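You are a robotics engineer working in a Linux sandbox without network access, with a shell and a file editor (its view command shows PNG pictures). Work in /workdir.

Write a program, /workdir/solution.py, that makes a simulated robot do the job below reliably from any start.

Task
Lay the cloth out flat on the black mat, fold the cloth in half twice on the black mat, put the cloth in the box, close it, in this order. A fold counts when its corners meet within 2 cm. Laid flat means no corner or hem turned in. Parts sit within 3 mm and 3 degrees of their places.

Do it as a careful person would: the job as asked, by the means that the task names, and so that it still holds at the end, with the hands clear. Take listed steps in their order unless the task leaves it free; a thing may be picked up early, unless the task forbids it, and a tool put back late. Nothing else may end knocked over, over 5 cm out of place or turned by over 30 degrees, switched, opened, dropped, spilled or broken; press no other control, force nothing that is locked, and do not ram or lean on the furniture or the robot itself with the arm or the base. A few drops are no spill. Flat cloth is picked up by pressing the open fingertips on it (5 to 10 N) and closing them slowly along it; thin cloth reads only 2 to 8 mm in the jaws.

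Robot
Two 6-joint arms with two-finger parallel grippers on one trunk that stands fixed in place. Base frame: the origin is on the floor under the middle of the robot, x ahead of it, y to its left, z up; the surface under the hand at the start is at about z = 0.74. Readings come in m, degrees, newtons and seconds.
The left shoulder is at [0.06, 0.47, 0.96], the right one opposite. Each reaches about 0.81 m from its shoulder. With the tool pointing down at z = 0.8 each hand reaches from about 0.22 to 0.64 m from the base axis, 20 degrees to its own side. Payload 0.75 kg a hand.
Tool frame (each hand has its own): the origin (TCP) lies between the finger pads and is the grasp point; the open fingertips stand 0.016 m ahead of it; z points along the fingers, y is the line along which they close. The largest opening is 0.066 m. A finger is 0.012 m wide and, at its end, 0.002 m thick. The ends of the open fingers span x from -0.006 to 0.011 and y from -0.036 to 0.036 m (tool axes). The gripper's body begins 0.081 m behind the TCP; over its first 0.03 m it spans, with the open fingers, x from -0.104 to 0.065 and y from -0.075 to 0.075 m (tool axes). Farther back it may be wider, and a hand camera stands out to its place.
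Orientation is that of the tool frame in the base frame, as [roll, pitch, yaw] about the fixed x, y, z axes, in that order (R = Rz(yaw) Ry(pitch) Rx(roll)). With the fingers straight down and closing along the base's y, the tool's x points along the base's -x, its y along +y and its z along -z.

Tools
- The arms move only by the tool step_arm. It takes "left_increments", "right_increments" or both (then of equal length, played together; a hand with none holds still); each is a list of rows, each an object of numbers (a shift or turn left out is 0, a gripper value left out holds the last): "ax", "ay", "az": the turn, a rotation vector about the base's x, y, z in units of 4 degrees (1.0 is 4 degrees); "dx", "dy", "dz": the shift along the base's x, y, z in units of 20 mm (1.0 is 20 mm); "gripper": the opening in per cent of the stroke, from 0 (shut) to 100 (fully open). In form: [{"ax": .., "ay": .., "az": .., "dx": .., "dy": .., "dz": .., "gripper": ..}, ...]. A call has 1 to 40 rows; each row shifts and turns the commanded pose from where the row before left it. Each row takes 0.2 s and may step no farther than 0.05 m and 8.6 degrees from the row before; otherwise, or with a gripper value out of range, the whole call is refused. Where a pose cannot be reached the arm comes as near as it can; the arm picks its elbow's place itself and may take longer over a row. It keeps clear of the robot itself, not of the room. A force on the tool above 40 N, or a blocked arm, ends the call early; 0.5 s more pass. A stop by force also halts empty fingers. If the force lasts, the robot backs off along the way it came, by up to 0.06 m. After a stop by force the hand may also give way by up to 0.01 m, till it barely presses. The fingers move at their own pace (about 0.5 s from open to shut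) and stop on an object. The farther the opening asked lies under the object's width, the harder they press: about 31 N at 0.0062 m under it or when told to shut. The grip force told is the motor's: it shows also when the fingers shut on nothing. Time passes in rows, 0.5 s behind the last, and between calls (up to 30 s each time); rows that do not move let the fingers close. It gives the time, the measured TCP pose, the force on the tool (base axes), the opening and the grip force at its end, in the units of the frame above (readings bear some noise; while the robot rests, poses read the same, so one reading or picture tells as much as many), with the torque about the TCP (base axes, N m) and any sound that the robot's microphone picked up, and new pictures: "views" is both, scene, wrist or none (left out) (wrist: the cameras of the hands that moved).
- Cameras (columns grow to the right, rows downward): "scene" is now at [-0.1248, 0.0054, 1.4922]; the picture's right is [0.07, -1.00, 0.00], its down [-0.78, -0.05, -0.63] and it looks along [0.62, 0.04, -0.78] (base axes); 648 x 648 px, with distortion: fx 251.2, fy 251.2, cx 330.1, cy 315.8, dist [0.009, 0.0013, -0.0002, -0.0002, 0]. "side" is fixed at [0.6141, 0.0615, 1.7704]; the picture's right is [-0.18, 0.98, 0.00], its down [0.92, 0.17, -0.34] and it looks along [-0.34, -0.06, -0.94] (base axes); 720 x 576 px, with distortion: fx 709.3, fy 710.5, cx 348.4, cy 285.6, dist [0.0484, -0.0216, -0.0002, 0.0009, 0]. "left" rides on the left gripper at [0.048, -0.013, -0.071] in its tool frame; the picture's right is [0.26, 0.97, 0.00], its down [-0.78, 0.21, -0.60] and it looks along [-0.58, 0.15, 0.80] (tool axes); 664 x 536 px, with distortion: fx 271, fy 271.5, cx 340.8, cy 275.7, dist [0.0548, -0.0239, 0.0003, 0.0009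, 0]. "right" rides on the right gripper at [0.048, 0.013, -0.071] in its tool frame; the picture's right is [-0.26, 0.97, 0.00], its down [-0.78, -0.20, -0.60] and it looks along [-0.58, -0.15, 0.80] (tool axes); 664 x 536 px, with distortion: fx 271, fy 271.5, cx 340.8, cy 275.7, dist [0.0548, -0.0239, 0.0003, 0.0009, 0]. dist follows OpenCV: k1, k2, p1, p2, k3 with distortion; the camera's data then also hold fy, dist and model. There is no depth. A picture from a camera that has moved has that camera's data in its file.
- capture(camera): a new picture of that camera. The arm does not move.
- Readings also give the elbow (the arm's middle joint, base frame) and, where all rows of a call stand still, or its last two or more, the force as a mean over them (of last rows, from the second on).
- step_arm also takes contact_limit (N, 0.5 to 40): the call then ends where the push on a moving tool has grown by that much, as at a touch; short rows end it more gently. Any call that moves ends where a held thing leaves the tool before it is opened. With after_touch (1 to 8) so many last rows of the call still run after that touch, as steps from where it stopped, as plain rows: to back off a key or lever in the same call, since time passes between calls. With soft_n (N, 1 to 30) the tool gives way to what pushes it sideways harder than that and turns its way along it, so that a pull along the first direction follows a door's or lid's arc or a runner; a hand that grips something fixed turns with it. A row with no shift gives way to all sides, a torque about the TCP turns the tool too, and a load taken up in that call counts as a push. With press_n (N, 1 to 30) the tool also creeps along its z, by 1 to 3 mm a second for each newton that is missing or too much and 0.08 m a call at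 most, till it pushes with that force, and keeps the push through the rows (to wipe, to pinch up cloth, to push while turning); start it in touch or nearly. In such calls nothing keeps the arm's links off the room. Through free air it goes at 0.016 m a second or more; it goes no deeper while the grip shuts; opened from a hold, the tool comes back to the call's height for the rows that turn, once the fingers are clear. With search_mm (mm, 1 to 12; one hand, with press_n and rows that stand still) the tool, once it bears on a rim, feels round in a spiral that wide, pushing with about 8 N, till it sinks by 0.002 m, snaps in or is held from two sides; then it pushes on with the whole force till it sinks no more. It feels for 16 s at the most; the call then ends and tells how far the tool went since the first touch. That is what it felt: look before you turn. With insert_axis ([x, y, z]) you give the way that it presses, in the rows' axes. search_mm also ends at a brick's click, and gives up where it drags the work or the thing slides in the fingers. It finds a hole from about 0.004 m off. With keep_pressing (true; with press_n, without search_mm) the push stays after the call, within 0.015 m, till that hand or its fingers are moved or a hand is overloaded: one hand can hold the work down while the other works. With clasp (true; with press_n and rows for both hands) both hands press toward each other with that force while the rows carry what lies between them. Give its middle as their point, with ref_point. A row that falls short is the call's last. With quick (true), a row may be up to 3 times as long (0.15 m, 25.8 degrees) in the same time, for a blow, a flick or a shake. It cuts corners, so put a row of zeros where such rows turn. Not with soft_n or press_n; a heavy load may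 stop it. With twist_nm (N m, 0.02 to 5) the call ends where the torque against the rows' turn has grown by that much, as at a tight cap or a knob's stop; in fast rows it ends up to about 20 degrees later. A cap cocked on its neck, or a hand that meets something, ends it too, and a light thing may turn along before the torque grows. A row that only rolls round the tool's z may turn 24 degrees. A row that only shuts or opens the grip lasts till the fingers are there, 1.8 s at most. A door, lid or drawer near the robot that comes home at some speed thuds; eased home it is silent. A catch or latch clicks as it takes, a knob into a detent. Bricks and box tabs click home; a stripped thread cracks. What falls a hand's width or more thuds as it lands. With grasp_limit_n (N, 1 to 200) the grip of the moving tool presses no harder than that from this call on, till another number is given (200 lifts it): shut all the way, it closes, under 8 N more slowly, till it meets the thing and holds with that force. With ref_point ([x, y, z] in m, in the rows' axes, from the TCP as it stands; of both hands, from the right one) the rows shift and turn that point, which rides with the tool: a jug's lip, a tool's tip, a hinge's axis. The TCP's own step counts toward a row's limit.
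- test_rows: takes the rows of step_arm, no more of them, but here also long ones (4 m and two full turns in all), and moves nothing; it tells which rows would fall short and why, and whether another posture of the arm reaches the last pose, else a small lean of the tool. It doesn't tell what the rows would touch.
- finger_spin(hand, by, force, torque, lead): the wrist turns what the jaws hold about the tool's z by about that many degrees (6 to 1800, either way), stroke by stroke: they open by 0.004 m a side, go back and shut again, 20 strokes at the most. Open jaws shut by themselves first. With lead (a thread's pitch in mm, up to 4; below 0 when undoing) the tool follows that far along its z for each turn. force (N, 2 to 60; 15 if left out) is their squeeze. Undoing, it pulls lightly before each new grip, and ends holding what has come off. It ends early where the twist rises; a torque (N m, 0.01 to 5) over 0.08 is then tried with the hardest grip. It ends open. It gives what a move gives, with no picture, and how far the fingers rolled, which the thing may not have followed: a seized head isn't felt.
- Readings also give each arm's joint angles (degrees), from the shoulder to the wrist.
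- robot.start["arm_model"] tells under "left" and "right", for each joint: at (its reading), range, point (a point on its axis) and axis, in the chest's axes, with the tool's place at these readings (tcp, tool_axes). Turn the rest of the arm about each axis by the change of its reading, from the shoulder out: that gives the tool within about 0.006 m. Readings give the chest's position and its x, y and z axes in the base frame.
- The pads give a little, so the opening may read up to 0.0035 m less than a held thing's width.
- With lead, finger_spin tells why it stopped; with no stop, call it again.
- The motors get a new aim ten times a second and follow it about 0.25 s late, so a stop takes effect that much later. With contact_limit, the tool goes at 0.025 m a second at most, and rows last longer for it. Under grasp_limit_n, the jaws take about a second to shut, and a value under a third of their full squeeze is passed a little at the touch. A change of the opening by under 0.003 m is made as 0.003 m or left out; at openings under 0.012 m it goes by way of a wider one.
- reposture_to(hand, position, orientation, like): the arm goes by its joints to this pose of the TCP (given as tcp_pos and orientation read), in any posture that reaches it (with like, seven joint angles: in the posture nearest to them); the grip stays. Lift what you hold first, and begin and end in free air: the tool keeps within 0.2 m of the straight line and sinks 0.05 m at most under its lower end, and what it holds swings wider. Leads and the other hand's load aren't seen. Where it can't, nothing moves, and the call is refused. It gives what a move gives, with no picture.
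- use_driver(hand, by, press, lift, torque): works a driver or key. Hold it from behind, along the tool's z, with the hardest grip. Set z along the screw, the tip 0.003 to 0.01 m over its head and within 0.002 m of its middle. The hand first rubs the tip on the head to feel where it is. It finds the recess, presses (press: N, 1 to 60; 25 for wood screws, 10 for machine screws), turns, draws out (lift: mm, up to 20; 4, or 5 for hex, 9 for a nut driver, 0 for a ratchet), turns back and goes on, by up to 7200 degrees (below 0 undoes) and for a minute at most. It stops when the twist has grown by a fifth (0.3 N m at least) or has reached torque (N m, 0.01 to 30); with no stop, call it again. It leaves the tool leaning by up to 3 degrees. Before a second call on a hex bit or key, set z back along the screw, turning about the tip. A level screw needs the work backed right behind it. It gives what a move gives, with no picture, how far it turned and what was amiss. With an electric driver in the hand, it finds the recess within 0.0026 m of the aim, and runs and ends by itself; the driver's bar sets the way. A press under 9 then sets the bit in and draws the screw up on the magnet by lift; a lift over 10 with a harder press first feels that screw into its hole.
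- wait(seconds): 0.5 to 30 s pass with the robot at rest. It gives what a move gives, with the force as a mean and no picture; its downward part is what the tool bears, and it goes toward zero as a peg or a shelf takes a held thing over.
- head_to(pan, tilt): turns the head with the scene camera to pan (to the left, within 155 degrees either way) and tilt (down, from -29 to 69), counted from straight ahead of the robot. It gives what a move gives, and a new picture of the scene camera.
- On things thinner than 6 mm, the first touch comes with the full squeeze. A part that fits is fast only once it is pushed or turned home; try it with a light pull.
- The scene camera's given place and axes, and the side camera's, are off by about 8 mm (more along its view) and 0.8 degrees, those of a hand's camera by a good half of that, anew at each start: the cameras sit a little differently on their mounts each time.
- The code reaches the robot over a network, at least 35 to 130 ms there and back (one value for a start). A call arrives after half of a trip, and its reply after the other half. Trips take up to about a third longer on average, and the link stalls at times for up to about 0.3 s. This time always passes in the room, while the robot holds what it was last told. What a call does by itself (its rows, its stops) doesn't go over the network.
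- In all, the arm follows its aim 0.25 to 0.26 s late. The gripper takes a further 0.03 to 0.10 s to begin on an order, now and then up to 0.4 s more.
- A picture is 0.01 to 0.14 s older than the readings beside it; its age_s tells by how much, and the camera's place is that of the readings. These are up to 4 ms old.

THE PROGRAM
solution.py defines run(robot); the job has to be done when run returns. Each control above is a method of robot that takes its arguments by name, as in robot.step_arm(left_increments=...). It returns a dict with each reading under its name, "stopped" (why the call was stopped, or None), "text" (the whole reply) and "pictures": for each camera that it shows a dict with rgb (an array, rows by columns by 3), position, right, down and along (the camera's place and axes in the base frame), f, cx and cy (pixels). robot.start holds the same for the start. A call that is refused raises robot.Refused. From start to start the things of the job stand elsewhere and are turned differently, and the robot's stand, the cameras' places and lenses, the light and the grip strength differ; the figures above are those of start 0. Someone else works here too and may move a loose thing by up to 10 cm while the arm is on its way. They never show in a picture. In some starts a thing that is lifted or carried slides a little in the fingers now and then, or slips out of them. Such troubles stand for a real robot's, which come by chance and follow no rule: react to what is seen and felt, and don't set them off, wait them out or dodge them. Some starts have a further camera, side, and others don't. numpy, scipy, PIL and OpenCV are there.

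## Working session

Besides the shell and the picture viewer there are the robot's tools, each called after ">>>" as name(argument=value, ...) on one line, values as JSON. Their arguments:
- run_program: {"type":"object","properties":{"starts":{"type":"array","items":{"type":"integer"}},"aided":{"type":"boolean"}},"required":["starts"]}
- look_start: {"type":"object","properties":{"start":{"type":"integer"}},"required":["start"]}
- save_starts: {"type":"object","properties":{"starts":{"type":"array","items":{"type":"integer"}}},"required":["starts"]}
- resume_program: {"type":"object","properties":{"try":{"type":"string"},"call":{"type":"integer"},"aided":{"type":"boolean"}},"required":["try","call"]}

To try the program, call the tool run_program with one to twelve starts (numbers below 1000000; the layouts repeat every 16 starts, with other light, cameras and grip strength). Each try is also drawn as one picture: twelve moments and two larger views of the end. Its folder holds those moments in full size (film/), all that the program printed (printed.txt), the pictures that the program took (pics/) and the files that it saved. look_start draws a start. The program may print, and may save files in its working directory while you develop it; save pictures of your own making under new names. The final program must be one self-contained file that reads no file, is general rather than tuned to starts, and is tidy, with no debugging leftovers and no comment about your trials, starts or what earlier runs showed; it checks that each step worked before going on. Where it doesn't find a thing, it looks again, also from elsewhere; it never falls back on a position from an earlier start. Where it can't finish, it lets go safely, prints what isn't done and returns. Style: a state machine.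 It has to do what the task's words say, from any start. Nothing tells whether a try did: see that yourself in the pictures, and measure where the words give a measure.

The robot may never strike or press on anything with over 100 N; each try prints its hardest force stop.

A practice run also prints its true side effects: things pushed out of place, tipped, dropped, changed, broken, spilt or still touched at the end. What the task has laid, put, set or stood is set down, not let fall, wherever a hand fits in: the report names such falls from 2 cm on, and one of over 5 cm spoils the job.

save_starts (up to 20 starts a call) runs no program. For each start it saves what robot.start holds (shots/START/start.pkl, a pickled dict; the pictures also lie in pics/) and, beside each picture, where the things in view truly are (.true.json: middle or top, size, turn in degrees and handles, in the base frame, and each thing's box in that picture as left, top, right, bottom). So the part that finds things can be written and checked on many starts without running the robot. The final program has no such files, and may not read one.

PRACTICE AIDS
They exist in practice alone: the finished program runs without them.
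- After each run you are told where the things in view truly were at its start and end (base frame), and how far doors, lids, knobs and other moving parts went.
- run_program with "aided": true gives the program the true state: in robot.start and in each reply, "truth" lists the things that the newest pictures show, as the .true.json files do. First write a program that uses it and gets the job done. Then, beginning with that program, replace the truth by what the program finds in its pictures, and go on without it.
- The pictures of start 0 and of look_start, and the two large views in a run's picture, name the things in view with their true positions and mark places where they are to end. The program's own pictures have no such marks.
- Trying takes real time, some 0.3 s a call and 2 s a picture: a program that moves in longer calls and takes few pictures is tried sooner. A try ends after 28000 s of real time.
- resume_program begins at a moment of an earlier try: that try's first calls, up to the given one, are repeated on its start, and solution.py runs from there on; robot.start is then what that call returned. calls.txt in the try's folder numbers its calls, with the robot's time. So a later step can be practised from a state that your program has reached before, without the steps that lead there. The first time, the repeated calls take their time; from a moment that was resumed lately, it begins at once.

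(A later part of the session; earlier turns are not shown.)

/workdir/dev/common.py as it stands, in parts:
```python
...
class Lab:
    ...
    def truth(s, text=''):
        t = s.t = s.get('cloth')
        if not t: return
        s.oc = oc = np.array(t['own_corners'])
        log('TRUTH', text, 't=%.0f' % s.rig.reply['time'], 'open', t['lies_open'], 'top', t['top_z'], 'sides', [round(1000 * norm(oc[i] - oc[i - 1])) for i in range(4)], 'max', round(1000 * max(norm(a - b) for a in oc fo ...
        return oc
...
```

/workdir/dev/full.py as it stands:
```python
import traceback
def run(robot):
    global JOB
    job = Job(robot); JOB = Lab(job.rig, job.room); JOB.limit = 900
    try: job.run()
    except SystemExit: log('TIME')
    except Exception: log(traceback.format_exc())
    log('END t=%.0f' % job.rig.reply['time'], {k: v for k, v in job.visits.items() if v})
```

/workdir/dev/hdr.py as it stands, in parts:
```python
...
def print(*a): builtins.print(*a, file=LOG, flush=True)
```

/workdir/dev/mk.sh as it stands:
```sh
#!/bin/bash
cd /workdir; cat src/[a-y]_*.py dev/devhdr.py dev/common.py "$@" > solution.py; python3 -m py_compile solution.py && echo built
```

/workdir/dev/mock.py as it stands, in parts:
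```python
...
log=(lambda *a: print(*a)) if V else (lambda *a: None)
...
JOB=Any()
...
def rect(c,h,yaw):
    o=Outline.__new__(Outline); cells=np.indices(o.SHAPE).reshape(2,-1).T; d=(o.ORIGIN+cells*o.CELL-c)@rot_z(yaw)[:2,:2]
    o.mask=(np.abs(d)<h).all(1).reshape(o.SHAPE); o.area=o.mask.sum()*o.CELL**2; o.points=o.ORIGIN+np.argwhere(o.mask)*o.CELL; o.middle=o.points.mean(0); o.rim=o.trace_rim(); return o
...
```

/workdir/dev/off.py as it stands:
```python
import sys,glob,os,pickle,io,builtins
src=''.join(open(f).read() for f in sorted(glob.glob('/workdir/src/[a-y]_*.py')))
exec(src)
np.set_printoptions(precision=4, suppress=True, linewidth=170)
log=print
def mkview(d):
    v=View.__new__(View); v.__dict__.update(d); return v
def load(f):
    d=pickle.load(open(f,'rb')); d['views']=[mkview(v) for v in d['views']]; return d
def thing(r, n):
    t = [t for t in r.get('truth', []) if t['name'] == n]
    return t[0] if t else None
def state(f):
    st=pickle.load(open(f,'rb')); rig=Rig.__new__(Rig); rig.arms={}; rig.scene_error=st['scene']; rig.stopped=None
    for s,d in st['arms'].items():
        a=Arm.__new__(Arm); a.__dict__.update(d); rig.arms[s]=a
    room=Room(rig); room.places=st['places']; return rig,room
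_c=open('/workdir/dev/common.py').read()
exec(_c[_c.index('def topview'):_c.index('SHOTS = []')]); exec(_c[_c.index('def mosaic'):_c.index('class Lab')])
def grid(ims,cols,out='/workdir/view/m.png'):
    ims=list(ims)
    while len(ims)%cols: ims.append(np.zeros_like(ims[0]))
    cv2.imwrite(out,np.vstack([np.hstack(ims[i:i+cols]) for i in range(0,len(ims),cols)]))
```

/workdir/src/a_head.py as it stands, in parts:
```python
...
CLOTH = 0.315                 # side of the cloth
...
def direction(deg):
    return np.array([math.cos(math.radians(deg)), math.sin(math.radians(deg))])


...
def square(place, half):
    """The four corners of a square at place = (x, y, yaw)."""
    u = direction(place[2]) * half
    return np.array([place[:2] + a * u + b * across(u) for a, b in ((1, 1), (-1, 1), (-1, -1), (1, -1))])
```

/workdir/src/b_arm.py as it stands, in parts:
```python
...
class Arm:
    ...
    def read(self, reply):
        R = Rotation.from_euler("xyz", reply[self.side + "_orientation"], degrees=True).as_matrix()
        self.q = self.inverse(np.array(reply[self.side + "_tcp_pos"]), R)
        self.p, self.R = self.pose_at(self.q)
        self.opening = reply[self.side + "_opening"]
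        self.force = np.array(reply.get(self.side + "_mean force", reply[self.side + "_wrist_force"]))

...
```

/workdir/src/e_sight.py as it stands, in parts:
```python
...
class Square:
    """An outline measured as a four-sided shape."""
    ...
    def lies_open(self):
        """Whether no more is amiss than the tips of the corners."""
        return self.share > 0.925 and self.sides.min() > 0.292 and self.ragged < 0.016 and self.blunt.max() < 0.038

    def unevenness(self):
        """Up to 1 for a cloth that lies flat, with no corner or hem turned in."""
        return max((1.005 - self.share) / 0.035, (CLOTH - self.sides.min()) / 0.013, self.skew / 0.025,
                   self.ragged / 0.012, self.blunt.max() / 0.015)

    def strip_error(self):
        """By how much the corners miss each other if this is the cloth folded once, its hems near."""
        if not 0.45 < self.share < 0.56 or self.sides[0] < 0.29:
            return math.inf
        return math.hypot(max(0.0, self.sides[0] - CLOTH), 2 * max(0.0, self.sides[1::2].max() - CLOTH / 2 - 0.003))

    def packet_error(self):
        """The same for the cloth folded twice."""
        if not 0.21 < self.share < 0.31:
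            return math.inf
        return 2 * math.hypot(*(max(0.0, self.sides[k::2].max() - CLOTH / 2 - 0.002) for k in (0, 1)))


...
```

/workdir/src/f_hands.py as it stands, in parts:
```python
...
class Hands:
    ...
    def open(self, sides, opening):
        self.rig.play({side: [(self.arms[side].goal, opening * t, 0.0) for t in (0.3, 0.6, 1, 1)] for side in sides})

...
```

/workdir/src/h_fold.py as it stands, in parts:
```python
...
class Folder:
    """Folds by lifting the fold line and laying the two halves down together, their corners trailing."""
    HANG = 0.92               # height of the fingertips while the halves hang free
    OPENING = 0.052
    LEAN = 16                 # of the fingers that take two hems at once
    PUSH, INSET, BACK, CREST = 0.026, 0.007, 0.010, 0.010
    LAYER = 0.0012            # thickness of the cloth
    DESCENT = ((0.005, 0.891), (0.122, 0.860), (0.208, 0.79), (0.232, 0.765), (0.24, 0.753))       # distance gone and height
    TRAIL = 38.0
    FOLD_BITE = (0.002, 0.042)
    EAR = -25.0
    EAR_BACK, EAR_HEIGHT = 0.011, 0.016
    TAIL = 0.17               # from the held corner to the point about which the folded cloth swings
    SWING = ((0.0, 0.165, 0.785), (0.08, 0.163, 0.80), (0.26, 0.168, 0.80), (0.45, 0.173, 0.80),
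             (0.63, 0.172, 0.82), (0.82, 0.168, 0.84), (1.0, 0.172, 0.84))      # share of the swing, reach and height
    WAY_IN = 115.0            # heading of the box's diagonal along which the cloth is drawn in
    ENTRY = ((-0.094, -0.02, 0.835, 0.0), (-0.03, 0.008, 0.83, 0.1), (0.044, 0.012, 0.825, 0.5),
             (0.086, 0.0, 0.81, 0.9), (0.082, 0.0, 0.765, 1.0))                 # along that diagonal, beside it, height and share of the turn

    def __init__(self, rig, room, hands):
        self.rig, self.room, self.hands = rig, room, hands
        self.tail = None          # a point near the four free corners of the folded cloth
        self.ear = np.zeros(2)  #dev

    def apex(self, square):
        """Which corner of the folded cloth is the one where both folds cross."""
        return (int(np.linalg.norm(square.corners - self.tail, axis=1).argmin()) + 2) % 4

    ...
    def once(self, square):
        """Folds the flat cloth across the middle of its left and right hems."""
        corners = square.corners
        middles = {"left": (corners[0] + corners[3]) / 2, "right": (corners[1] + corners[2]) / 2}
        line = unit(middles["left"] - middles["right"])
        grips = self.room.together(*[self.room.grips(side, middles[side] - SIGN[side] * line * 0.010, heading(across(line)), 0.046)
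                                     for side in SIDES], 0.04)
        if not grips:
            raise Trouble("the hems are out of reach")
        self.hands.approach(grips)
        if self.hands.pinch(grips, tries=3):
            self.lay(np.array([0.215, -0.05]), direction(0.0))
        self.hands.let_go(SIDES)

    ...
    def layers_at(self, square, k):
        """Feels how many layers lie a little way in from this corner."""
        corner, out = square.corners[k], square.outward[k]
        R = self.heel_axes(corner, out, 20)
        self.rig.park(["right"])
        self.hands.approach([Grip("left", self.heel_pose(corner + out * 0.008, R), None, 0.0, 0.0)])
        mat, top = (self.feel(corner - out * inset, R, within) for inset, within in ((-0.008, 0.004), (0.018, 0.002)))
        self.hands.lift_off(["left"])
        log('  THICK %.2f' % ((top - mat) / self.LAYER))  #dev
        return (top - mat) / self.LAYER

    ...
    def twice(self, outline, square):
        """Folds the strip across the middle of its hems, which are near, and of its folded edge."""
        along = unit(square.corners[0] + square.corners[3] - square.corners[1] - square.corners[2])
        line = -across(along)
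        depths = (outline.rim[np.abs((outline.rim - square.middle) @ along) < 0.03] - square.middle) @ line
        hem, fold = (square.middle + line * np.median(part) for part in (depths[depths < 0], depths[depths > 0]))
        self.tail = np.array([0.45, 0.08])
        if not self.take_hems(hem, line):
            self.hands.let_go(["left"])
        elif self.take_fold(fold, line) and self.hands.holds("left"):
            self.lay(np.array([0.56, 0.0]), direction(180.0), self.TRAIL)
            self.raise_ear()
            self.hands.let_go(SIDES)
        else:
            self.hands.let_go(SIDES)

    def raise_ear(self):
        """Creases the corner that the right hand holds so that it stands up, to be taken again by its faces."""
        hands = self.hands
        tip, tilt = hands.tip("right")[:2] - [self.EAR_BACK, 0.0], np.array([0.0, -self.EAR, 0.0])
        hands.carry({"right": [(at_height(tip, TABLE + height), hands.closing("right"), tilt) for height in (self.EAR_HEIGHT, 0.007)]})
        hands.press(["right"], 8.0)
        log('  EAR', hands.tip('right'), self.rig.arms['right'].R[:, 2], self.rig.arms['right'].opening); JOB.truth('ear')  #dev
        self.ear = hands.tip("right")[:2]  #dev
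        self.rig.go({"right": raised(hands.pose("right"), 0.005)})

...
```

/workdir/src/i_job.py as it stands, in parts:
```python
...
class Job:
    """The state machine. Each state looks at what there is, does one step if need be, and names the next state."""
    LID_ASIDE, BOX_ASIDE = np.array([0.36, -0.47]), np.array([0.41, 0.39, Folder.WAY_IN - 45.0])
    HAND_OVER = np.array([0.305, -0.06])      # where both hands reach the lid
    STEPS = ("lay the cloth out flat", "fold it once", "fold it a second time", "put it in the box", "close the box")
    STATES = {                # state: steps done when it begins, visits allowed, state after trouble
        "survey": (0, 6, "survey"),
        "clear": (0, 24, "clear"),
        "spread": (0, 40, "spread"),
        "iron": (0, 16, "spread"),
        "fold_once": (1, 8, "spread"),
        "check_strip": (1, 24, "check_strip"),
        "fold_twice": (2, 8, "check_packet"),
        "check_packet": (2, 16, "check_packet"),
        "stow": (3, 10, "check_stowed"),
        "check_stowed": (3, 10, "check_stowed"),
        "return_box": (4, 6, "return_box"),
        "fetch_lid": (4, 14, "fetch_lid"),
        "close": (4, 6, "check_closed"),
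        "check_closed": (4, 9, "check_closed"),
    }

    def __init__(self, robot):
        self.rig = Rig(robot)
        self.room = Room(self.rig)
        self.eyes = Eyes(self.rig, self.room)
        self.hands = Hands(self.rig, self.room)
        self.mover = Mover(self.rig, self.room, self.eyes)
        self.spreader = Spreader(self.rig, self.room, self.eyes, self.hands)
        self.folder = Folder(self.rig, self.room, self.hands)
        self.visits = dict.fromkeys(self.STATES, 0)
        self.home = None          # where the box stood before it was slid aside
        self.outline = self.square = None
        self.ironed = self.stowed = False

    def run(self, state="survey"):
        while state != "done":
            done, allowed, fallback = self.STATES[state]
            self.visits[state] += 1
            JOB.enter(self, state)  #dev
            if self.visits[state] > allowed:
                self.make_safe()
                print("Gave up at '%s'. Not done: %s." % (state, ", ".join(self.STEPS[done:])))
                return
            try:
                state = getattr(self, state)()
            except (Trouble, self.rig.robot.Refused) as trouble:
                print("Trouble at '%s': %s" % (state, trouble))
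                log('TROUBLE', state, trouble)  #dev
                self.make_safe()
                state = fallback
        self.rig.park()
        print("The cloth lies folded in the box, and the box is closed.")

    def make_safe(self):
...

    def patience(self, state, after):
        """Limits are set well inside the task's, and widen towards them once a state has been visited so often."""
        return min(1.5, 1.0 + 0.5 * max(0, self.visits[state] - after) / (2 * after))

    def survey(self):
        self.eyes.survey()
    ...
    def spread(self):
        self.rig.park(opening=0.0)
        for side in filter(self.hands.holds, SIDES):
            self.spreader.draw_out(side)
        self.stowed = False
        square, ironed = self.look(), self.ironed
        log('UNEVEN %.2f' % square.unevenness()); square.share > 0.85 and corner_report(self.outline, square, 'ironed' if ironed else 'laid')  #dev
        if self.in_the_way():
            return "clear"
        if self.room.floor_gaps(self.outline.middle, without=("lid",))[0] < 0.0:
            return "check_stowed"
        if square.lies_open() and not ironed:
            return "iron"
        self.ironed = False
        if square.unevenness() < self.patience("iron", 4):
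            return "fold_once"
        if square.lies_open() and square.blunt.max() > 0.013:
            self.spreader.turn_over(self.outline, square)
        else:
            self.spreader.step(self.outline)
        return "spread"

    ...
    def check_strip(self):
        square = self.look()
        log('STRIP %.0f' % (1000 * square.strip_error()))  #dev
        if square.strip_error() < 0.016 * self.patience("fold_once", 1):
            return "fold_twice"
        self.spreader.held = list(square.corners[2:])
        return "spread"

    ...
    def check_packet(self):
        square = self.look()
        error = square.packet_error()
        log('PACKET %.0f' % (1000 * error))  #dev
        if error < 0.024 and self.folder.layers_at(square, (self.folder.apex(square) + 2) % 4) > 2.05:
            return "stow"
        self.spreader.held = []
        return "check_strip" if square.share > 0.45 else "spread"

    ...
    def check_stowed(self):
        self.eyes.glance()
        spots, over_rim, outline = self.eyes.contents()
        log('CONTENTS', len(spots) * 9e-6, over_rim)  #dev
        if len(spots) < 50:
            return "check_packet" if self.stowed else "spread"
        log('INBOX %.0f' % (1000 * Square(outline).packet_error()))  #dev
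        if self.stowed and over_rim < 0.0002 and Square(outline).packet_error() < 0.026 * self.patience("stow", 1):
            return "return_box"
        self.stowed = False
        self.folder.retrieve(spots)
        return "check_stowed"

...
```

```bash
cd /workdir && python3 dev/pk.py 093 | cut -c1-200; cat dev/pk.py; grep -h "TRUTH box\|^INBOX\|^CONTENTS" runs/093*/log.txt | cut -c1-200; cat dev/mock.py | head -90
```

```text
80 strip L t-b (-2,-6,0) R (-4,-4,5) | 1 0.0019 10.7 0.0042 right: 0.0015, 6 hang 0.0037, 0.0015 hz [26. 31. 24. 27.]
      Lb(3,5,1) Lt(-0,-3,6) Rb(2,0,1) Rt(-4,-2,1) max 10 PACKET 17   THICK 3.26 [163. 167. 152. 162.] skew 9
81 strip L t-b (-4,-9,0) R (3,-2,12) | 1 0.0022 9.4 0.0037 right: 0.0019, 6 hang 0.0034, 0.0022 hz [21. 33. 25. 35.]
      Lb(5,2,6) Lt(-2,-3,7) Rb(4,-3,4) Rt(-8,4,1) max 14 PACKET 14   THICK 2.62 [154. 148. 163. 165.] skew 1
83 strip L t-b (-4,8,4) R (-3,12,7) | 1 0.0022 10.0 0.0048 right: 0.0063, 6 hang 0.0041, 0.0022 hz [30. 39. 27. 39.]
      Lb(5,-4,18) Lt(-3,-2,22) Rb(5,1,8) Rt(-8,6,1) max 24 PACKET 21   THICK 1.52 [153. 153. 161. 170.] skew 6
83 strip L t-b (1,-8,11) R (3,1,8) | 1 0.0022 10.2 0.0041 right: 0.0019, 6 hang 0.0037, 0.0019 hz [25. 32. 31. 33.]
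      Lb(4,5,1) Lt(1,-10,14) Rb(2,1,1) Rt(-7,3,1) max 20 PACKET 17   THICK 1.70 [156. 144. 163. 167.] skew 8
84 strip L t-b (-1,-5,14) R (-11,-7,10) | 1 0.0022 10.6 0.0037 right: 0.0022, 6 hang 0.0033, 0.0022 hz [28. 41. 30. 37.]
      Lb(5,3,7) Lt(-2,-2,25) Rb(3,-9,9) Rt(-6,7,1) max 26 PACKET 16   THICK 1.90 [157. 148. 160. 168.] skew 1
85 strip L t-b (5,2,2) R (-4,9,10) | 1 0.0035 12.5 0.0031 right: 0.0022, 6 hang 0.0029, 0.0022 hz [31. 25. 26. 38.]
      Lb(1,6,14) Lt(4,4,15) Rb(3,-7,7) Rt(-9,-2,1) max 20 PACKET 11   THICK 2.32 [154. 155. 159. 165.] skew 5
86 strip L t-b (4,-4,1) R (-6,5,10) | 1 0.0024 11.2 0.0032 right: 0.0072, 6 hang 0.0024, 0.002 hz [29. 38. 26. 37.]
      Lb(2,9,10) Lt(-3,-11,6) Rb(4,2,3) Rt(-4,-1,1) max 21 PACKET 16   THICK 2.28 [154. 158. 166. 164.] skew 1
87 strip L t-b (-2,-3,0) R (-4,-3,10) | 1 0.008 12.3 0.0034 right: 0.0015, 6 hang 0.0032, 0.0015 hz [20. 27. 21. 24.]
      Lb(3,-1,16) Lt(-2,0,16) Rb(2,-4,1) Rt(-4,4,1) max 17 PACKET 11   THICK 2.09 [159. 159. 159. 165.] skew 5
88 strip L t-b (-2,-3,2) R (1,1,14) | 1 0.002 10.2 0.0035 right: 0.0017, 6 hang 0.0032, 0.0017 hz [22. 27. 18. 26.]
      Lb(2,6,5) Lt(-1,-1,7) Rb(3,-1,3) Rt(-3,-3,1) max 11 PACKET 22   THICK 3.34 [158. 170. 162. 155.] skew 2
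89 strip L t-b (-4,-1,1) R (-1,8,18) | 1 0.0026 9.6 0.0049 right: 0.0, 6 right: 0.0, 6 right: 0.0, 6 hang 0.0021, 0.0018 hz [45. 41. 43. 44.]
      Lb(-4,124,1) Lt(-4,130,1) Rb(1,-129,6) Rt(8,-126,20) max 259 PACKET inf  [264. 158. 282. 149.] skew 2
89 strip L t-b (3,4,1) R (0,7,18) | 1 0.0021 5.8 0.006 right: 0.0021, 0 hang 0.0044, 0.0021 hz [41. 34. 30. 44.]
      Lb(-1,-1,9) Lt(6,-0,9) Rb(1,1,1) Rt(-7,1,1) max 15 PACKET 12   THICK 2.49 [160. 143. 157. 165.] skew 2
90 strip L t-b (-3,-5,13) R (-3,-4,3) | 1 0.002 8.8 0.0036 right: 0.0019, 6 hang 0.0031, 0.0019 hz [34. 43. 35. 42.]
      Lb(6,6,3) Lt(-2,-2,21) Rb(5,-8,1) Rt(-8,4,1) max 22 PACKET 22   THICK 1.86 [153. 155. 169. 165.] skew 1
91 strip L t-b (-4,-7,11) R (-3,-2,3) | 1 0.002 10.0 0.0048 right: 0.0019, 6 hang 0.0044, 0.0019 hz [30. 37. 28. 34.]
      Lb(4,-1,2) Lt(-2,-4,15) Rb(4,-3,1) Rt(-6,8,1) max 19 PACKET 15   THICK 2.48 [157. 159. 166. 164.] skew 0
import sys,re,glob,json,numpy as np
def corners(l): return np.array(json.loads(l[l.index('[['):]))
for d in sorted(sum([glob.glob('runs/%s_*'%n) for n in sys.argv[1:]],[])):
    L=open(d+'/log.txt').read().split('\n'); last=None; info=[]
    for i,l in enumerate(L):
        if l.startswith('TRUTH') and '[[' in l: last=corners(l)
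        if l.startswith('SQUARE'): sq=l
        if l.startswith('STRIP') and 'inf' not in l:
            c=last; left=np.argsort(-c[:,1])[:2]; right=np.argsort(-c[:,1])[2:]
            left=left[np.argsort(c[left,2])]; right=right[np.argsort(c[right,2])]
            names={left[0]:'Lb',left[1]:'Lt',right[0]:'Rb',right[1]:'Rt'}; order=[*left,*right]
            s='strip L t-b (%.0f,%.0f,%.0f) R (%.0f,%.0f,%.0f)'%(*(1000*(c[left[1]]-c[left[0]])),*(1000*(c[right[1]]-c[right[0]]))); info=[]
        m=re.match(r'\s+(LAYERS|SHUT|HEMS|PINCH|CREST) (.*)',l)
        if m: info.append(m.group(2).split()[-1] if m.group(1)=='CREST' else re.sub(r"[{}'()]|right: ",'',m.group(2)))
        if l.startswith('TRUTH hang'): hang=re.search(r'\[(.*?)\]',l).group(1); hz=last[:,2]
        if l.startswith('PACKET'):
            c=last-last.mean(0)*[1,1,0]-[0,0,0.74]
            mx=max(np.linalg.norm(a-b) for a in c for b in c)
            th=[x for x in L[i:i+8] if 'THICK' in x]
            print(d[-2:],s,'|',' '.join(info),'hang',hang,'hz',(1000*(hz[order]-0.74)).round()); print('     ',' '.join('%s(%.0f,%.0f,%.0f)'%(names[k],*(1000*c[k])) for k in order),'max %.0f'%(1000*mx),l,th[0] if th else '',sq[7:35])
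TRUTH box t=716 open 0.24 top 0.787 sides [5, 10, 10, 14] max 16 [[0.424, 0.298, 0.746], [0.429, 0.306, 0.75], [0.424, 0.314, 0.746], [0.42, 0.301, 0.745]]
INBOX 18
CONTENTS 0.024237 0.0
TRUTH box t=606 open 0.27 top 0.776 sides [42, 20, 77, 32] max 77 [[0.375, 0.293, 0.746], [0.372, 0.312, 0.75], [0.442, 0.28, 0.745], [0.412, 0.277, 0.756]]
INBOX 53
CONTENTS 0.026793 0.0
TRUTH box t=820 open 0.19 top 0.789 sides [25, 3, 30, 41] max 41 [[0.401, 0.331, 0.746], [0.4, 0.334, 0.746], [0.43, 0.332, 0.745], [0.398, 0.339, 0.769]]
INBOX inf
CONTENTS 0.018801000000000002 0.0
TRUTH box t=564 open 0.23 top 0.787 sides [22, 20, 4, 6] max 24 [[0.467, 0.332, 0.745], [0.451, 0.322, 0.753], [0.449, 0.32, 0.756], [0.449, 0.326, 0.756]]
INBOX 11
CONTENTS 0.022518 0.0
TRUTH box t=633 open 0.24 top 0.788 sides [9, 22, 12, 9] max 22 [[0.471, 0.321, 0.745], [0.45, 0.324, 0.752], [0.459, 0.317, 0.755], [0.466, 0.315, 0.75]]
INBOX 22
CONTENTS 0.023571 9e-06
TRUTH box t=578 open 0.26 top 0.779 sides [18, 21, 12, 17] max 28 [[0.455, 0.316, 0.745], [0.436, 0.307, 0.749], [0.434, 0.306, 0.761], [0.441, 0.32, 0.755]]
INBOX 30
CONTENTS 0.025830000000000002 0.0
TRUTH box t=647 open 0.25 top 0.784 sides [14, 4, 17, 14] max 17 [[0.48, 0.326, 0.748], [0.477, 0.325, 0.745], [0.484, 0.341, 0.745], [0.473, 0.337, 0.752]]
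INBOX 0
CONTENTS 0.024147000000000002 0.0
TRUTH box t=1156 open 0.25 top 0.781 sides [10, 17, 14, 20] max 22 [[0.438, 0.314, 0.749], [0.429, 0.316, 0.763], [0.43, 0.329, 0.759], [0.445, 0.321, 0.748]]
INBOX 19
CONTENTS 0.024525 0.0
TRUTH box t=851 open 0.26 top 0.769 sides [14, 18, 15, 2] max 18 [[0.466, 0.314, 0.745], [0.455, 0.312, 0.759], [0.455, 0.304, 0.746], [0.455, 0.306, 0.745]]
INBOX 0
CONTENTS 0.025821 0.0
"""Kinematic smoke test of the state machine on the saved layouts."""
import sys,json,traceback
exec(open('/workdir/dev/off.py').read())
V=len(sys.argv)>2
log=(lambda *a: print(*a)) if V else (lambda *a: None)
def trace_call(*a): pass
def corner_report(*a): pass
class Any:
    def __getattr__(s,n): return lambda *a,**k: None
    def enter(s,job,state): SEQ.append(state); W.state=state; log('==',state)
JOB=Any()
class Fake:
    class Refused(Exception): pass
    def __init__(s,n):
        s.start=pickle.load(open('/workdir/shots/%d/start.pkl'%n,'rb')); s.arms={k:Arm(k,s.start) for k in SIDES}
        s.cmd={k:a.forward(a.aim) for k,a in s.arms.items()}; s.open={k:0.066 for k in SIDES}; s.t=0; s.grip={}; s.held={}
        t=json.load(open(sorted(glob.glob('/workdir/shots/%d/pics/*scene.true.json'%n))[0])); t=t if isinstance(t,list) else t['things']
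        s.places={k:np.r_[x['centre'][:2],x['yaw']] for x in t for k,nm in(('lid','box lid'),('box','cloth box')) if x['name']==nm}
        s.foot=TABLE; s.stage=0; s.pose={}
    def step_arm(s,**kw):
        r={'stopped':None,'text':''}
        for k in SIDES:
            rows=kw.get(k+'_increments',[]); assert len(rows)<=40; s.t+=0.1*len(rows)+0.3; a=s.arms[k]; g=None
            p,R=s.cmd[k]
            for row in rows:
                d=np.array([row.get(x,0) for x in('dx','dy','dz')])*0.02; w=np.array([row.get(x,0) for x in('ax','ay','az')])*4
                assert norm(d)<=0.05 and norm(w)<=8.6
                p,R=p+d,turn(w)@R; g=row.get('gripper',g)
            s.cmd[k]=p,R; q=a.inverse(p,R); q=q+a.sag(q)-(a.BAND+a.LOADED*np.abs(a.sag(q)))*JOBJ.rig.arms[k].slack
            if a.margin(p,R)<-1.5 and rows: print('   margin',k,W.state,a.margin(p,R))
            p,R=a.forward(q); tip=tip_of((p,R)); floor=TABLE+0.002+0.0012*(W.state=='fold_twice' and tip[0]>0.316)+0.003*(W.state=='check_packet' and abs(tip[0]-0.38)<0.076)
            if tip[2]<floor: p=p+UP*(floor-tip[2])
            if g is not None:
                g=g*STROKE/100
                if abs(g-0.026)<1e-6 and norm(tip[:2]-s.places['lid'][:2])<0.012: s.held[k]=('lid',s.places['lid'].copy(),p,R,s.foot)
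                elif g>0.02: s.held.pop(k,None); s.open[k]=g
                elif k not in s.held:
                    l,b=s.places['lid'],s.places['box']; s.open[k]=g
                    if norm(tip[:2]-l[:2])<0.012 and tip[2]<s.foot+0.04: s.held[k]=('lid',l.copy(),p,R,s.foot); s.open[k]=0.0175
                    elif abs(norm(tip[:2]-b[:2])-0.1055)<0.008 and 0.77<tip[2]<0.80: s.held[k]=('box',b.copy(),p,R,0); s.open[k]=0.0028
                    elif tip[2]<0.75 and g==0: s.held[k]=None; s.open[k]=0.003
            if s.held.get(k):
                kind,pl,p0,R0,f=s.held[k]; Z=R@R0.T; c=p+Z@(at_height(pl,p0[2])-p0); s.places[kind]=np.r_[c[:2],pl[2]+heading(Z[:,0])]
                if kind=='lid': s.foot=f+p[2]-p0[2]
            r[k+'_tcp_pos']=p; r[k+'_orientation']=Rotation.from_matrix(R).as_euler('xyz',degrees=True); r[k+'_opening']=s.open[k]; r[k+'_wrist_force']=[0,0,0]
        r['time']=s.t; return r
def rect(c,h,yaw):
    o=Outline.__new__(Outline); cells=np.indices(o.SHAPE).reshape(2,-1).T; d=(o.ORIGIN+cells*o.CELL-c)@rot_z(yaw)[:2,:2]
    o.mask=(np.abs(d)<h).all(1).reshape(o.SHAPE); o.area=o.mask.sum()*o.CELL**2; o.points=o.ORIGIN+np.argwhere(o.mask)*o.CELL; o.middle=o.points.mean(0); o.rim=o.trace_rim(); return o
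class FakeEyes(Eyes):
    def survey(s): s.room.places={k:v.copy() for k,v in W.places.items()}
    def glance(s): s.rig.park(opening=0.0); s.survey()
    def find(s,kind,side,foot=TABLE):
        s.rig.park([OTHER[side]]); n=0
        for d,r in ((0.33,40.0),(0.30,-30.0)):
            v=s.viewpoint(side,at_height(W.places[kind],foot+0.02),d,r)
            if v: s.rig.swing({side:v}); n+=1
        if n<2: print('   views',kind,side,n)
        s.excess[kind]=0.0 if kind=='box' or SEQ.count('check_closed')!=1 else 0.005; s.room.places[kind]=W.places[kind].copy(); return W.places[kind].copy()
    def lid_on_box(s): s.glance(); return W.foot>0.77
    def contents(s):
        b=W.places['box']; n=sum(s.viewpoint('left',at_height(b,TABLE+0.03),0.42,r) is not None for r in (40,-40))
        if n<2: print('   contents views',n)
        return (b[:2]+np.mgrid[-0.05:0.05:0.003,-0.05:0.05:0.003].reshape(2,-1).T)[:9999*JOBJ.stowed], 0.001*(SEQ.count('check_stowed')==1)
    def cloth(s):
        s.glance(); y=rnd.normal(0,3)
        if W.state=='spread' and SEQ.count('spread')==3:
            o=rect([0.42,0],[0.1575,0.1575],y); c=o.corners()[n%4]; o.mask&=(np.linalg.norm(o.ORIGIN+np.indices(o.SHAPE).transpose(1,2,0)*o.CELL-c,axis=2)>0.02); o.rim=o.trace_rim(); return o
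        if W.state=='spread': return rect([0.42,0],[0.1,0.13],20) if SEQ.count('spread')<2 else rect([0.42,0],[0.1575,0.1575],y)
        if W.state=='check_strip': return rect([0.394,-0.043],[0.079,0.1575],y)
        return rect([0.38,0.0],[0.079,0.079],y)
for n in eval(sys.argv[1]):
    W=Fake(n); SEQ=[]; rnd=np.random.default_rng(n); home=W.places['box'].copy(); JOBJ=job=Job(W)
    job.eyes=job.mover.eyes=job.spreader.eyes=FakeEyes(job.rig,job.room)
    print('start',n)
    try: job.run()
    except Exception: traceback.print_exc()
    print('   t=%.0f'%W.t,'box off %.0f %.0f'%(1000*norm(W.places['box'][:2]-home[:2]),W.places['box'][2]-home[2]),{k:v for k,v in job.visits.items() if v>1})
```

```bash
cd /workdir && cp -r src old/src_v12 && python3 - <<'P'
import re
p='src/i_job.py'; s=open(p).read()
def rep(a,b,n=1):
    global s
    assert s.count(a)>=1,a
    s=s.replace(a,b)
rep('''        "spread": (0, 40, "spread"),
        "iron": (0, 16, "spread"),
        "fold_once": (1, 8, "spread"),
        "check_strip": (1, 24, "check_strip"),
        "fold_twice": (2, 8, "check_packet"),
        "check_packet": (2, 16, "check_packet"),
        "stow": (3, 10, "check_stowed"),
        "check_stowed": (3, 10, "check_stowed"),
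''','''        "spread": (0, 130, "spread"),
        "iron": (0, 36, "spread"),
        "fold_once": (1, 16, "spread"),
        "check_strip": (1, 36, "check_strip"),
        "fold_twice": (2, 20, "check_packet"),
        "check_packet": (2, 30, "check_packet"),
        "stow": (3, 14, "check_stowed"),
        "check_stowed": (3, 24, "check_stowed"),
''')
rep('''        "check_closed": (4, 9, "check_closed"),
    }
''','''        "check_closed": (4, 9, "check_closed"),
    }
    CHECKS = {                # measure: its limit, failures in a row before that widens, and by what share it does each time
        "unevenness": (1.0, 3, 0.06),
        "first fold, mm": (16.0, 1, 0.15),
        "second fold, mm": (24.0, 4, 0.05),
        "layers short of the corner": (1.7, 0, 0.1),
        "fold in the box, mm": (26.0, 1, 0.15),
    }
''')
rep('''        self.visits = dict.fromkeys(self.STATES, 0)
''','''        self.visits = dict.fromkeys(self.STATES, 0)
        self.failures = dict.fromkeys(self.CHECKS, 0)
''')
rep('''                print("Gave up at '%s'. Not done: %s." % (state, ", ".join(self.STEPS[done:])))
''','''                self.say("Gave up at '%s'. Not done: %s." % (state, ", ".join(self.STEPS[done:])))
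''')
rep('''                print("Trouble at '%s': %s" % (state, trouble))
                log('TROUBLE', state, trouble)  #dev
''','''                self.say("Trouble at '%s': %s" % (state, trouble))
''')
rep('''        print("The cloth lies folded in the box, and the box is closed.")
''','''        self.say("The cloth lies folded in the box, and the box is closed.")

    def say(self, text):
        print("%5.0f s  %s" % (self.rig.reply["time"], text))
        log('SAY', text)  #dev

    def passes(self, measure, value):
        """Whether a measure is within its limit. That widens a little while the step keeps failing, since the measures err too."""
        limit, grace, growth = self.CHECKS[measure]
        good = value < limit * min(1.5, 1.0 + growth * max(0, self.failures[measure] - grace))
        self.failures[measure] = 0 if good else self.failures[measure] + 1
        self.say("%s: %.3g, %s" % (measure, value, "good" if good else "to be done again"))
        return good
''')
rep('''    def patience(self, state, after):
        """Limits are set well inside the task's, and widen towards them once a state has been visited so often."""
        return min(1.5, 1.0 + 0.5 * max(0, self.visits[state] - after) / (2 * after))

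''','')
rep('''        if square.unevenness() < self.patience("iron", 4):
''','''        if square.lies_open() and self.passes("unevenness", square.unevenness()):
''')
rep('''        if square.strip_error() < 0.016 * self.patience("fold_once", 1):
''','''        if self.passes("first fold, mm", 1000 * square.strip_error()):
''')
rep('''        error = square.packet_error()
        log('PACKET %.0f' % (1000 * error))  #dev
        if error < 0.024 and self.folder.layers_at(square, (self.folder.apex(square) + 2) % 4) > 2.05:
            return "stow"
''','''        log('PACKET %.0f' % (1000 * square.packet_error()))  #dev
        if (self.passes("second fold, mm", 1000 * square.packet_error())
                and self.passes("layers short of the corner", 4.0 - self.folder.layers_at(square, (self.folder.apex(square) + 2) % 4))):
            return "stow"
''')
rep('''        if self.stowed and over_rim < 0.0002 and Square(outline).packet_error() < 0.026 * self.patience("stow", 1):
''','''        if self.stowed and over_rim < 0.0002 and self.passes("fold in the box, mm", 1000 * Square(outline).packet_error()):
''')
open(p,'w').write(s)

p='src/h_fold.py'; s=open(p).read()
a=s.index("    HANG = 0.92"); b=s.index("    TAIL = 0.17")
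s=s[:a]+'''    LAYER = 0.0012            # thickness of the cloth
    HANG = 0.92               # height of the fingertips while the halves hang free
    DESCENT = ((0.005, 0.891), (0.122, 0.860), (0.208, 0.79), (0.232, 0.765), (0.24, 0.753))       # distance gone and height
    FIRST, SECOND = np.array([0.215, -0.05]), np.array([0.56, 0.0])         # where each fold is hung before it is laid down
    TRAIL = 38.0              # tilt of the fingers at the end of the second fold
    OPENING, LEAN = 0.052, 16                   # of the fingers that take two hems at once
    PUSH, BACK = 0.026, 0.010                   # how far they push the upper hem away, and draw it back
    INSET, CREST = 0.007, 0.010                 # how far in they pinch the lower hem, and how high they take its ridge
    FOLD_BITE = (0.002, 0.042)                  # on a folded edge: how far in, and how wide
    EAR_TILT, EAR_BACK, EAR_HEIGHT = 25.0, 0.011, 0.016        # how the corner to be taken again is bent up
'''+s[b:]
rep("np.array([0.215, -0.05]), direction(0.0)","self.FIRST, direction(0.0)")
rep("np.array([0.56, 0.0]), direction(180.0)","self.SECOND, direction(180.0)")
rep("np.array([0.0, -self.EAR, 0.0])","np.array([0.0, self.EAR_TILT, 0.0])")
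rep("self.tail = np.array([0.45, 0.08])","self.tail = self.SECOND + np.array([-0.35, 0.25]) * CLOTH")
rep('''        log('  THICK %.2f' % ((top - mat) / self.LAYER))  #dev
''','''        log('  THICK %.2f' % ((top - mat) / self.LAYER)); JOB.truth('felt')  #dev
''')
open(p,'w').write(s)

p='dev/mock.py'; s=open(p).read()
rep("0.001*(SEQ.count('check_stowed')==1)","0.001*(SEQ.count('check_stowed')==1), rect(b[:2],[0.079,0.079],b[2])")
open(p,'w').write(s)
P
sed -i 's/JOB.limit = 900/JOB.limit = 1500/' dev/full.py; cat dev/devhdr.py dev/common.py | cut -c1-230; time python3 dev/mock.py "range(16)" | grep -v "good$" | cut -c1-220
```

```text
import pickle, builtins, time as _time
np.set_printoptions(precision=4, suppress=True, linewidth=170)
LOG = open("log.txt", "w")
def log(*a): builtins.print(*a, file=LOG, flush=True)
def thing(r, n):
    t = [t for t in r.get('truth', []) if t['name'] == n]
    return t[0] if t else None
import sys
TRACE = open("trace.txt", "w")
def trace_call(rig, rows):
    f = sys._getframe(2); names = []
    while f and f.f_code.co_name != 'run' and len(names) < 6: names.append(f.f_code.co_name); f = f.f_back
    builtins.print('%.1f' % rig.reply['time'], len(next(iter(rows.values()))), '<'.join(names), *['%s %s o%.4f f%s' % (k[0], tip_of((a.p, a.R)).round(3), a.opening, a.force.round()) for k, a in rig.arms.items() if k + '_increments

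def save_state(rig, room, tag='state', extra=None):
    arms = {}
    for s, a in rig.arms.items():
        d = dict(a.__dict__); d['lens'] = {k: v for k, v in a.lens.items() if k != 'rgb'}; arms[s] = d
    pickle.dump(dict(arms=arms, scene=rig.scene_error, places=room.places, extra=extra, t=rig.reply['time']), open(tag + '.pkl', 'wb'))
    log('SAVED', tag, 'time', rig.reply['time'])

def load_state(robot):
    import base64
    global WHICH
    WHICH = min(STATES, key=lambda k: abs(STATES[k][0] - robot.start['time'])); log('STATE', WHICH, robot.start['time'])
    st = pickle.loads(base64.b64decode(STATES[WHICH][1]))
    rig = Rig.__new__(Rig); rig.robot = robot; rig.arms = {}; rig.scene_error = st['scene']; rig.stopped = ''
    for s, d in st['arms'].items():
        a = Arm.__new__(Arm); a.__dict__.update(d); rig.arms[s] = a
    rig.take(robot.wait(seconds=0.5))
    for a in rig.arms.values(): a.rebase()
    room = Room(rig); room.places = st['places']
    return rig, room, st['extra']

def topview(view, centre, half=0.06, px=400, z=0.742):
    g = np.stack(np.meshgrid(np.linspace(half, -half, px), np.linspace(half, -half, px), indexing='ij'), -1).reshape(-1, 2) + np.asarray(centre)[:2]
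    v, seen = sample(view, view.rgb, np.c_[g, np.full(len(g), z)])
    return (v * seen[:, None]).reshape(px, px, 3)[..., ::-1].astype(np.uint8).copy()

SHOTS = []
def shot(im, text=''):
    im = im.copy(); cv2.putText(im, text, (4, 18), 0, 0.6, (0, 0, 255), 2); SHOTS.append(im); builtins.print(text, file=open('shots.txt', 'a')); cv2.imwrite('shot%02d.png' % len(SHOTS), im)
def mosaic(views,c,half=0.21,px=420,z=0.743):
    g=np.stack(np.meshgrid(np.linspace(half,-half,px),np.linspace(half,-half,px),indexing='ij'),-1).reshape(-1,2)+c
    P=np.c_[g,np.full(len(g),z)]; best=np.full(len(g),1e9); out=np.zeros((len(g),3))
    for v in views:
        im=balanced(v); val,seen=sample(v,im,P); gain=2.9/np.median(im[yellowness(v)>0.3][:,0]) if (yellowness(v)>0.3).sum()>50 else 1
        cost=np.linalg.norm(P[:,:2]-v.C[:2],axis=1)+(5 if v.name=='scene' else 0); cost[~seen]=1e9
        k=cost<best; out[k]=val[k]*gain; best[k]=cost[k]
    return np.clip(out*72,0,255).reshape(px,px,3)[...,::-1].astype(np.uint8).copy(), lambda p:(int((half-(p[1]-c[1]))/(2*half)*px),int((half-(p[0]-c[0]))/(2*half)*px))

class Lab:
    def __init__(s, rig, room):
        s.rig, s.room = rig, room; s.n = 0; s.t = None; s.oc = np.zeros((4, 3)); s.text = ''
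        s.aided = 'truth' in rig.robot.start
    def get(s, name):
        if not s.aided: return None
        for cam in ('side', 'scene'):
            try: t = thing(s.rig.robot.capture(camera=cam), name)
            except s.rig.robot.Refused: continue
            if t: return t
    def truth(s, text=''):
        t = s.t = s.get('cloth')
        if not t: return
        s.oc = oc = np.array(t['own_corners'])
        log('TRUTH', text, 't=%.0f' % s.rig.reply['time'], 'open', t['lies_open'], 'top', t['top_z'], 'sides', [round(1000 * norm(oc[i] - oc[i - 1])) for i in range(4)], 'max', round(1000 * max(norm(a - b) for a in oc for b in oc)
        return oc
    def dump(s, views, tag='snap', **more):
        s.n += 1
        pickle.dump(dict(views=[{k: v for k, v in w.__dict__.items() if k not in ('relative', 'yellow')} for w in views], truth=s.t, places=s.room.places, text=s.text, **more), open('%s%02d.pkl' % (tag, s.n), 'wb'))
    def record(s, o):
        s.truth('look %d %s' % (s.n + 1, s.text)); s.dump(o.views)
        lo, hi = o.points.min(0), o.points.max(0)
        im, s.px = mosaic(o.views, (lo + hi) / 2, max(0.14, (hi - lo).max() / 2 + 0.03), 480)
        if s.t:
            for i, p in enumerate(s.oc): cv2.circle(im, s.px(p), 2, (0, 0, 255), -1); cv2.putText(im, str(i), (s.px(p)[0] + 4 + 9 * (i % 2), s.px(p)[1] + 12 * (i // 2)), 0, 0.45, (255, 255, 255), 1)
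        shot(im, '%d %s %.2f' % (s.n, s.text, s.t['lies_open'] if s.t else -1)); s.last = len(SHOTS)
    def mark(s, points, colour=(0, 255, 0)):
        im = SHOTS[s.last - 1]
        for p in points: cv2.circle(im, s.px(p), 9, colour, 2)
        cv2.imwrite('shot%02d.png' % s.last, im)
    def label(s, p):
        d = np.linalg.norm(s.oc[:, :2] - p, axis=1); return 'c%d/%dmm' % (d.argmin(), 1000 * d.min())
    def chosen(s, tips, grips):
        log('CHOSEN', [(k, s.label(t.point), round(t.doubt, 1)) for k, t in tips.items()], [(round(g.closing), round(lean_of(g.pose)), round(g.cost)) for g in grips]); s.mark([t.point for t in tips.values()])
    def hung(s, span):
        log('SPAN', round(span, 3), [s.rig.arms[k].opening for k in SIDES])
    def side_shot(s, text):
        shot(s.rig.look('scene').rgb[130:430, 190:490, ::-1].repeat(2, 0).repeat(2, 1), text)
    def close_up(s, side, text):
        a = s.rig.arms[side]; v = s.rig.look(side); u = v.project(tip_of((a.p, a.R)))[0].astype(int)
        shot(cv2.resize(v.rgb[u[1] - 150:u[1] + 150, u[0] - 150:u[0] + 150, ::-1], None, fx=1.6, fy=1.6), text)

def _tips(s, text, routes):
    s.truth(text + ' ' + str({k: tip_of(s.rig.arms[k].pose_at(s.rig.arms[k].q)).round(4).tolist() for k in routes}))
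    for k in routes: s.close_up(k, text)
Lab.tips = _tips
def _wide(s, side, text):
    v = s.rig.look(side); shot(v.rgb[100:400, 190:490, ::-1][::-1, ::-1].repeat(2, 0).repeat(2, 1), text)
def _box_shot(s, views):
    s.text = 'box'; s.truth('box'); s.dump(views); shot(mosaic(views, s.room.places['box'][:2], 0.16, 480, 0.75)[0], 'box')
def _enter(s, job, state):
    s.text = state; log('== %s %d t=%.0f' % (state, job.visits[state], s.rig.reply['time']))
    if state in ('fold_once', 'fold_twice', 'stow', 'return_box') or state == 'spread' and job.visits[state] == 1:
        save_state(s.rig, s.room, '%s%d' % (state, job.visits[state]), dict(home=job.home, held=job.spreader.held))
    if s.rig.reply['time'] > s.limit and state == 'spread': raise SystemExit
Lab.wide, Lab.box_shot, Lab.enter, Lab.limit = _wide, _box_shot, _enter, 1e9
def corner_report(o, sq, text):
    if not JOB.t: return
    rows = []
    for k in range(4):
        i = int(np.linalg.norm(JOB.oc[:, :2] - sq.corners[k], axis=1).argmin()); d = sq.corners[k] - JOB.oc[i, :2]
        rows.append('k%d=c%d in%.0f lat%.0f z%.0f b%.0f' % (k, i, 1000 * d @ sq.outward[k], 1000 * d @ across(sq.outward[k]), 1000 * (JOB.oc[i, 2] - TABLE), 1000 * sq.blunt[k]))
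    log('CORNERS', text, ' | '.join(rows))
    ims = [mosaic(o.views, p - u * 0.025, 0.05, 240)[0] for p, u in zip(sq.corners, sq.outward)]
    shot(np.vstack([np.hstack([ims[3], ims[2]]), np.hstack([ims[0], ims[1]])]), text)
def _box_side(s, text):
    shot(s.rig.look('scene').rgb[170:410, 80:320, ::-1].repeat(2, 0).repeat(2, 1), text)
Lab.box_side = _box_side
start 0
  112 s  unevenness: 1.81, to be done again
  785 s  The cloth lies folded in the box, and the box is closed.
   t=785 box off 0 -3 {'clear': 3, 'spread': 7, 'iron': 3, 'fold_once': 2, 'check_strip': 2, 'fold_twice': 2, 'check_packet': 2, 'stow': 2, 'check_stowed': 3, 'return_box': 2, 'fetch_lid': 3, 'close': 2, 'check_closed': 
start 1
  113 s  unevenness: 1.81, to be done again
  785 s  The cloth lies folded in the box, and the box is closed.
   t=785 box off 0 3 {'clear': 3, 'spread': 7, 'iron': 3, 'fold_once': 2, 'check_strip': 2, 'fold_twice': 2, 'check_packet': 2, 'stow': 2, 'check_stowed': 3, 'return_box': 2, 'fetch_lid': 3, 'close': 2, 'check_closed': 3
start 2
  112 s  unevenness: 1.81, to be done again
  784 s  The cloth lies folded in the box, and the box is closed.
   t=784 box off 0 3 {'clear': 3, 'spread': 7, 'iron': 3, 'fold_once': 2, 'check_strip': 2, 'fold_twice': 2, 'check_packet': 2, 'stow': 2, 'check_stowed': 3, 'return_box': 2, 'fetch_lid': 3, 'close': 2, 'check_closed': 3
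start 3
  111 s  unevenness: 1.81, to be done again
  783 s  The cloth lies folded in the box, and the box is closed.
   t=783 box off 0 -3 {'clear': 3, 'spread': 7, 'iron': 3, 'fold_once': 2, 'check_strip': 2, 'fold_twice': 2, 'check_packet': 2, 'stow': 2, 'check_stowed': 3, 'return_box': 2, 'fetch_lid': 3, 'close': 2, 'check_closed': 
start 4
  113 s  unevenness: 1.82, to be done again
  785 s  The cloth lies folded in the box, and the box is closed.
   t=785 box off 0 -3 {'clear': 3, 'spread': 7, 'iron': 3, 'fold_once': 2, 'check_strip': 2, 'fold_twice': 2, 'check_packet': 2, 'stow': 2, 'check_stowed': 3, 'return_box': 2, 'fetch_lid': 3, 'close': 2, 'check_closed': 
start 5
  115 s  unevenness: 1.83, to be done again
  788 s  The cloth lies folded in the box, and the box is closed.
   t=788 box off 0 3 {'clear': 3, 'spread': 7, 'iron': 3, 'fold_once': 2, 'check_strip': 2, 'fold_twice': 2, 'check_packet': 2, 'stow': 2, 'check_stowed': 3, 'return_box': 2, 'fetch_lid': 3, 'close': 2, 'check_closed': 3
start 6
  113 s  unevenness: 1.82, to be done again
  785 s  The cloth lies folded in the box, and the box is closed.
   t=785 box off 0 3 {'clear': 3, 'spread': 7, 'iron': 3, 'fold_once': 2, 'check_strip': 2, 'fold_twice': 2, 'check_packet': 2, 'stow': 2, 'check_stowed': 3, 'return_box': 2, 'fetch_lid': 3, 'close': 2, 'check_closed': 3
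start 7
  112 s  unevenness: 1.82, to be done again
  783 s  The cloth lies folded in the box, and the box is closed.
   t=783 box off 0 -0 {'clear': 3, 'spread': 7, 'iron': 3, 'fold_once': 2, 'check_strip': 2, 'fold_twice': 2, 'check_packet': 2, 'stow': 2, 'check_stowed': 3, 'return_box': 2, 'fetch_lid': 3, 'close': 2, 'check_closed': 
start 8
  113 s  unevenness: 1.79, to be done again
  786 s  The cloth lies folded in the box, and the box is closed.
   t=786 box off 0 -3 {'clear': 3, 'spread': 7, 'iron': 3, 'fold_once': 2, 'check_strip': 2, 'fold_twice': 2, 'check_packet': 2, 'stow': 2, 'check_stowed': 3, 'return_box': 2, 'fetch_lid': 3, 'close': 2, 'check_closed': 
start 9
  115 s  unevenness: 1.82, to be done again
  790 s  The cloth lies folded in the box, and the box is closed.
   t=790 box off 0 -0 {'clear': 3, 'spread': 7, 'iron': 3, 'fold_once': 2, 'check_strip': 2, 'fold_twice': 2, 'check_packet': 2, 'stow': 2, 'check_stowed': 3, 'return_box': 2, 'fetch_lid': 3, 'close': 2, 'check_closed': 
start 10
  117 s  unevenness: 1.81, to be done again
  793 s  The cloth lies folded in the box, and the box is closed.
   t=793 box off 0 -3 {'clear': 3, 'spread': 7, 'iron': 3, 'fold_once': 2, 'check_strip': 2, 'fold_twice': 2, 'check_packet': 2, 'stow': 2, 'check_stowed': 3, 'return_box': 2, 'fetch_lid': 3, 'close': 2, 'check_closed': 
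start 11
  111 s  unevenness: 1.8, to be done again
  663 s  layers short of the corner: 4, to be done again
 1017 s  The cloth lies folded in the box, and the box is closed.
   t=1017 box off 0 3 {'clear': 3, 'spread': 9, 'iron': 4, 'fold_once': 3, 'check_strip': 3, 'fold_twice': 3, 'check_packet': 3, 'stow': 2, 'check_stowed': 3, 'return_box': 2, 'fetch_lid': 3, 'close': 2, 'check_closed': 
start 12
  113 s  unevenness: 1.81, to be done again
  785 s  The cloth lies folded in the box, and the box is closed.
   t=785 box off 0 3 {'clear': 3, 'spread': 7, 'iron': 3, 'fold_once': 2, 'check_strip': 2, 'fold_twice': 2, 'check_packet': 2, 'stow': 2, 'check_stowed': 3, 'return_box': 2, 'fetch_lid': 3, 'close': 2, 'check_closed': 3
start 13
  125 s  unevenness: 1.81, to be done again
  399 s  layers short of the corner: 4, to be done again
 1034 s  The cloth lies folded in the box, and the box is closed.
   t=1034 box off 0 -3 {'clear': 4, 'spread': 9, 'iron': 4, 'fold_once': 3, 'check_strip': 3, 'fold_twice': 3, 'check_packet': 3, 'stow': 2, 'check_stowed': 3, 'return_box': 2, 'fetch_lid': 3, 'close': 2, 'check_closed':
start 14
  116 s  unevenness: 1.82, to be done again
  666 s  layers short of the corner: 4, to be done again
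 1025 s  The cloth lies folded in the box, and the box is closed.
   t=1025 box off 0 -3 {'clear': 3, 'spread': 9, 'iron': 4, 'fold_once': 3, 'check_strip': 3, 'fold_twice': 3, 'check_packet': 3, 'stow': 2, 'check_stowed': 3, 'return_box': 2, 'fetch_lid': 3, 'close': 2, 'check_closed':
start 15
  112 s  unevenness: 1.8, to be done again
  785 s  The cloth lies folded in the box, and the box is closed.
   t=785 box off 0 -3 {'clear': 3, 'spread': 7, 'iron': 3, 'fold_once': 2, 'check_strip': 2, 'fold_twice': 2, 'check_packet': 2, 'stow': 2, 'check_stowed': 3, 'return_box': 2, 'fetch_lid': 3, 'close': 2, 'check_closed': 
real	2m42.954s
user	2m39.536s
sys	0m1.027s
```

```bash
cd /workdir && dev/mk.sh dev/full.py
```

```text
built
```

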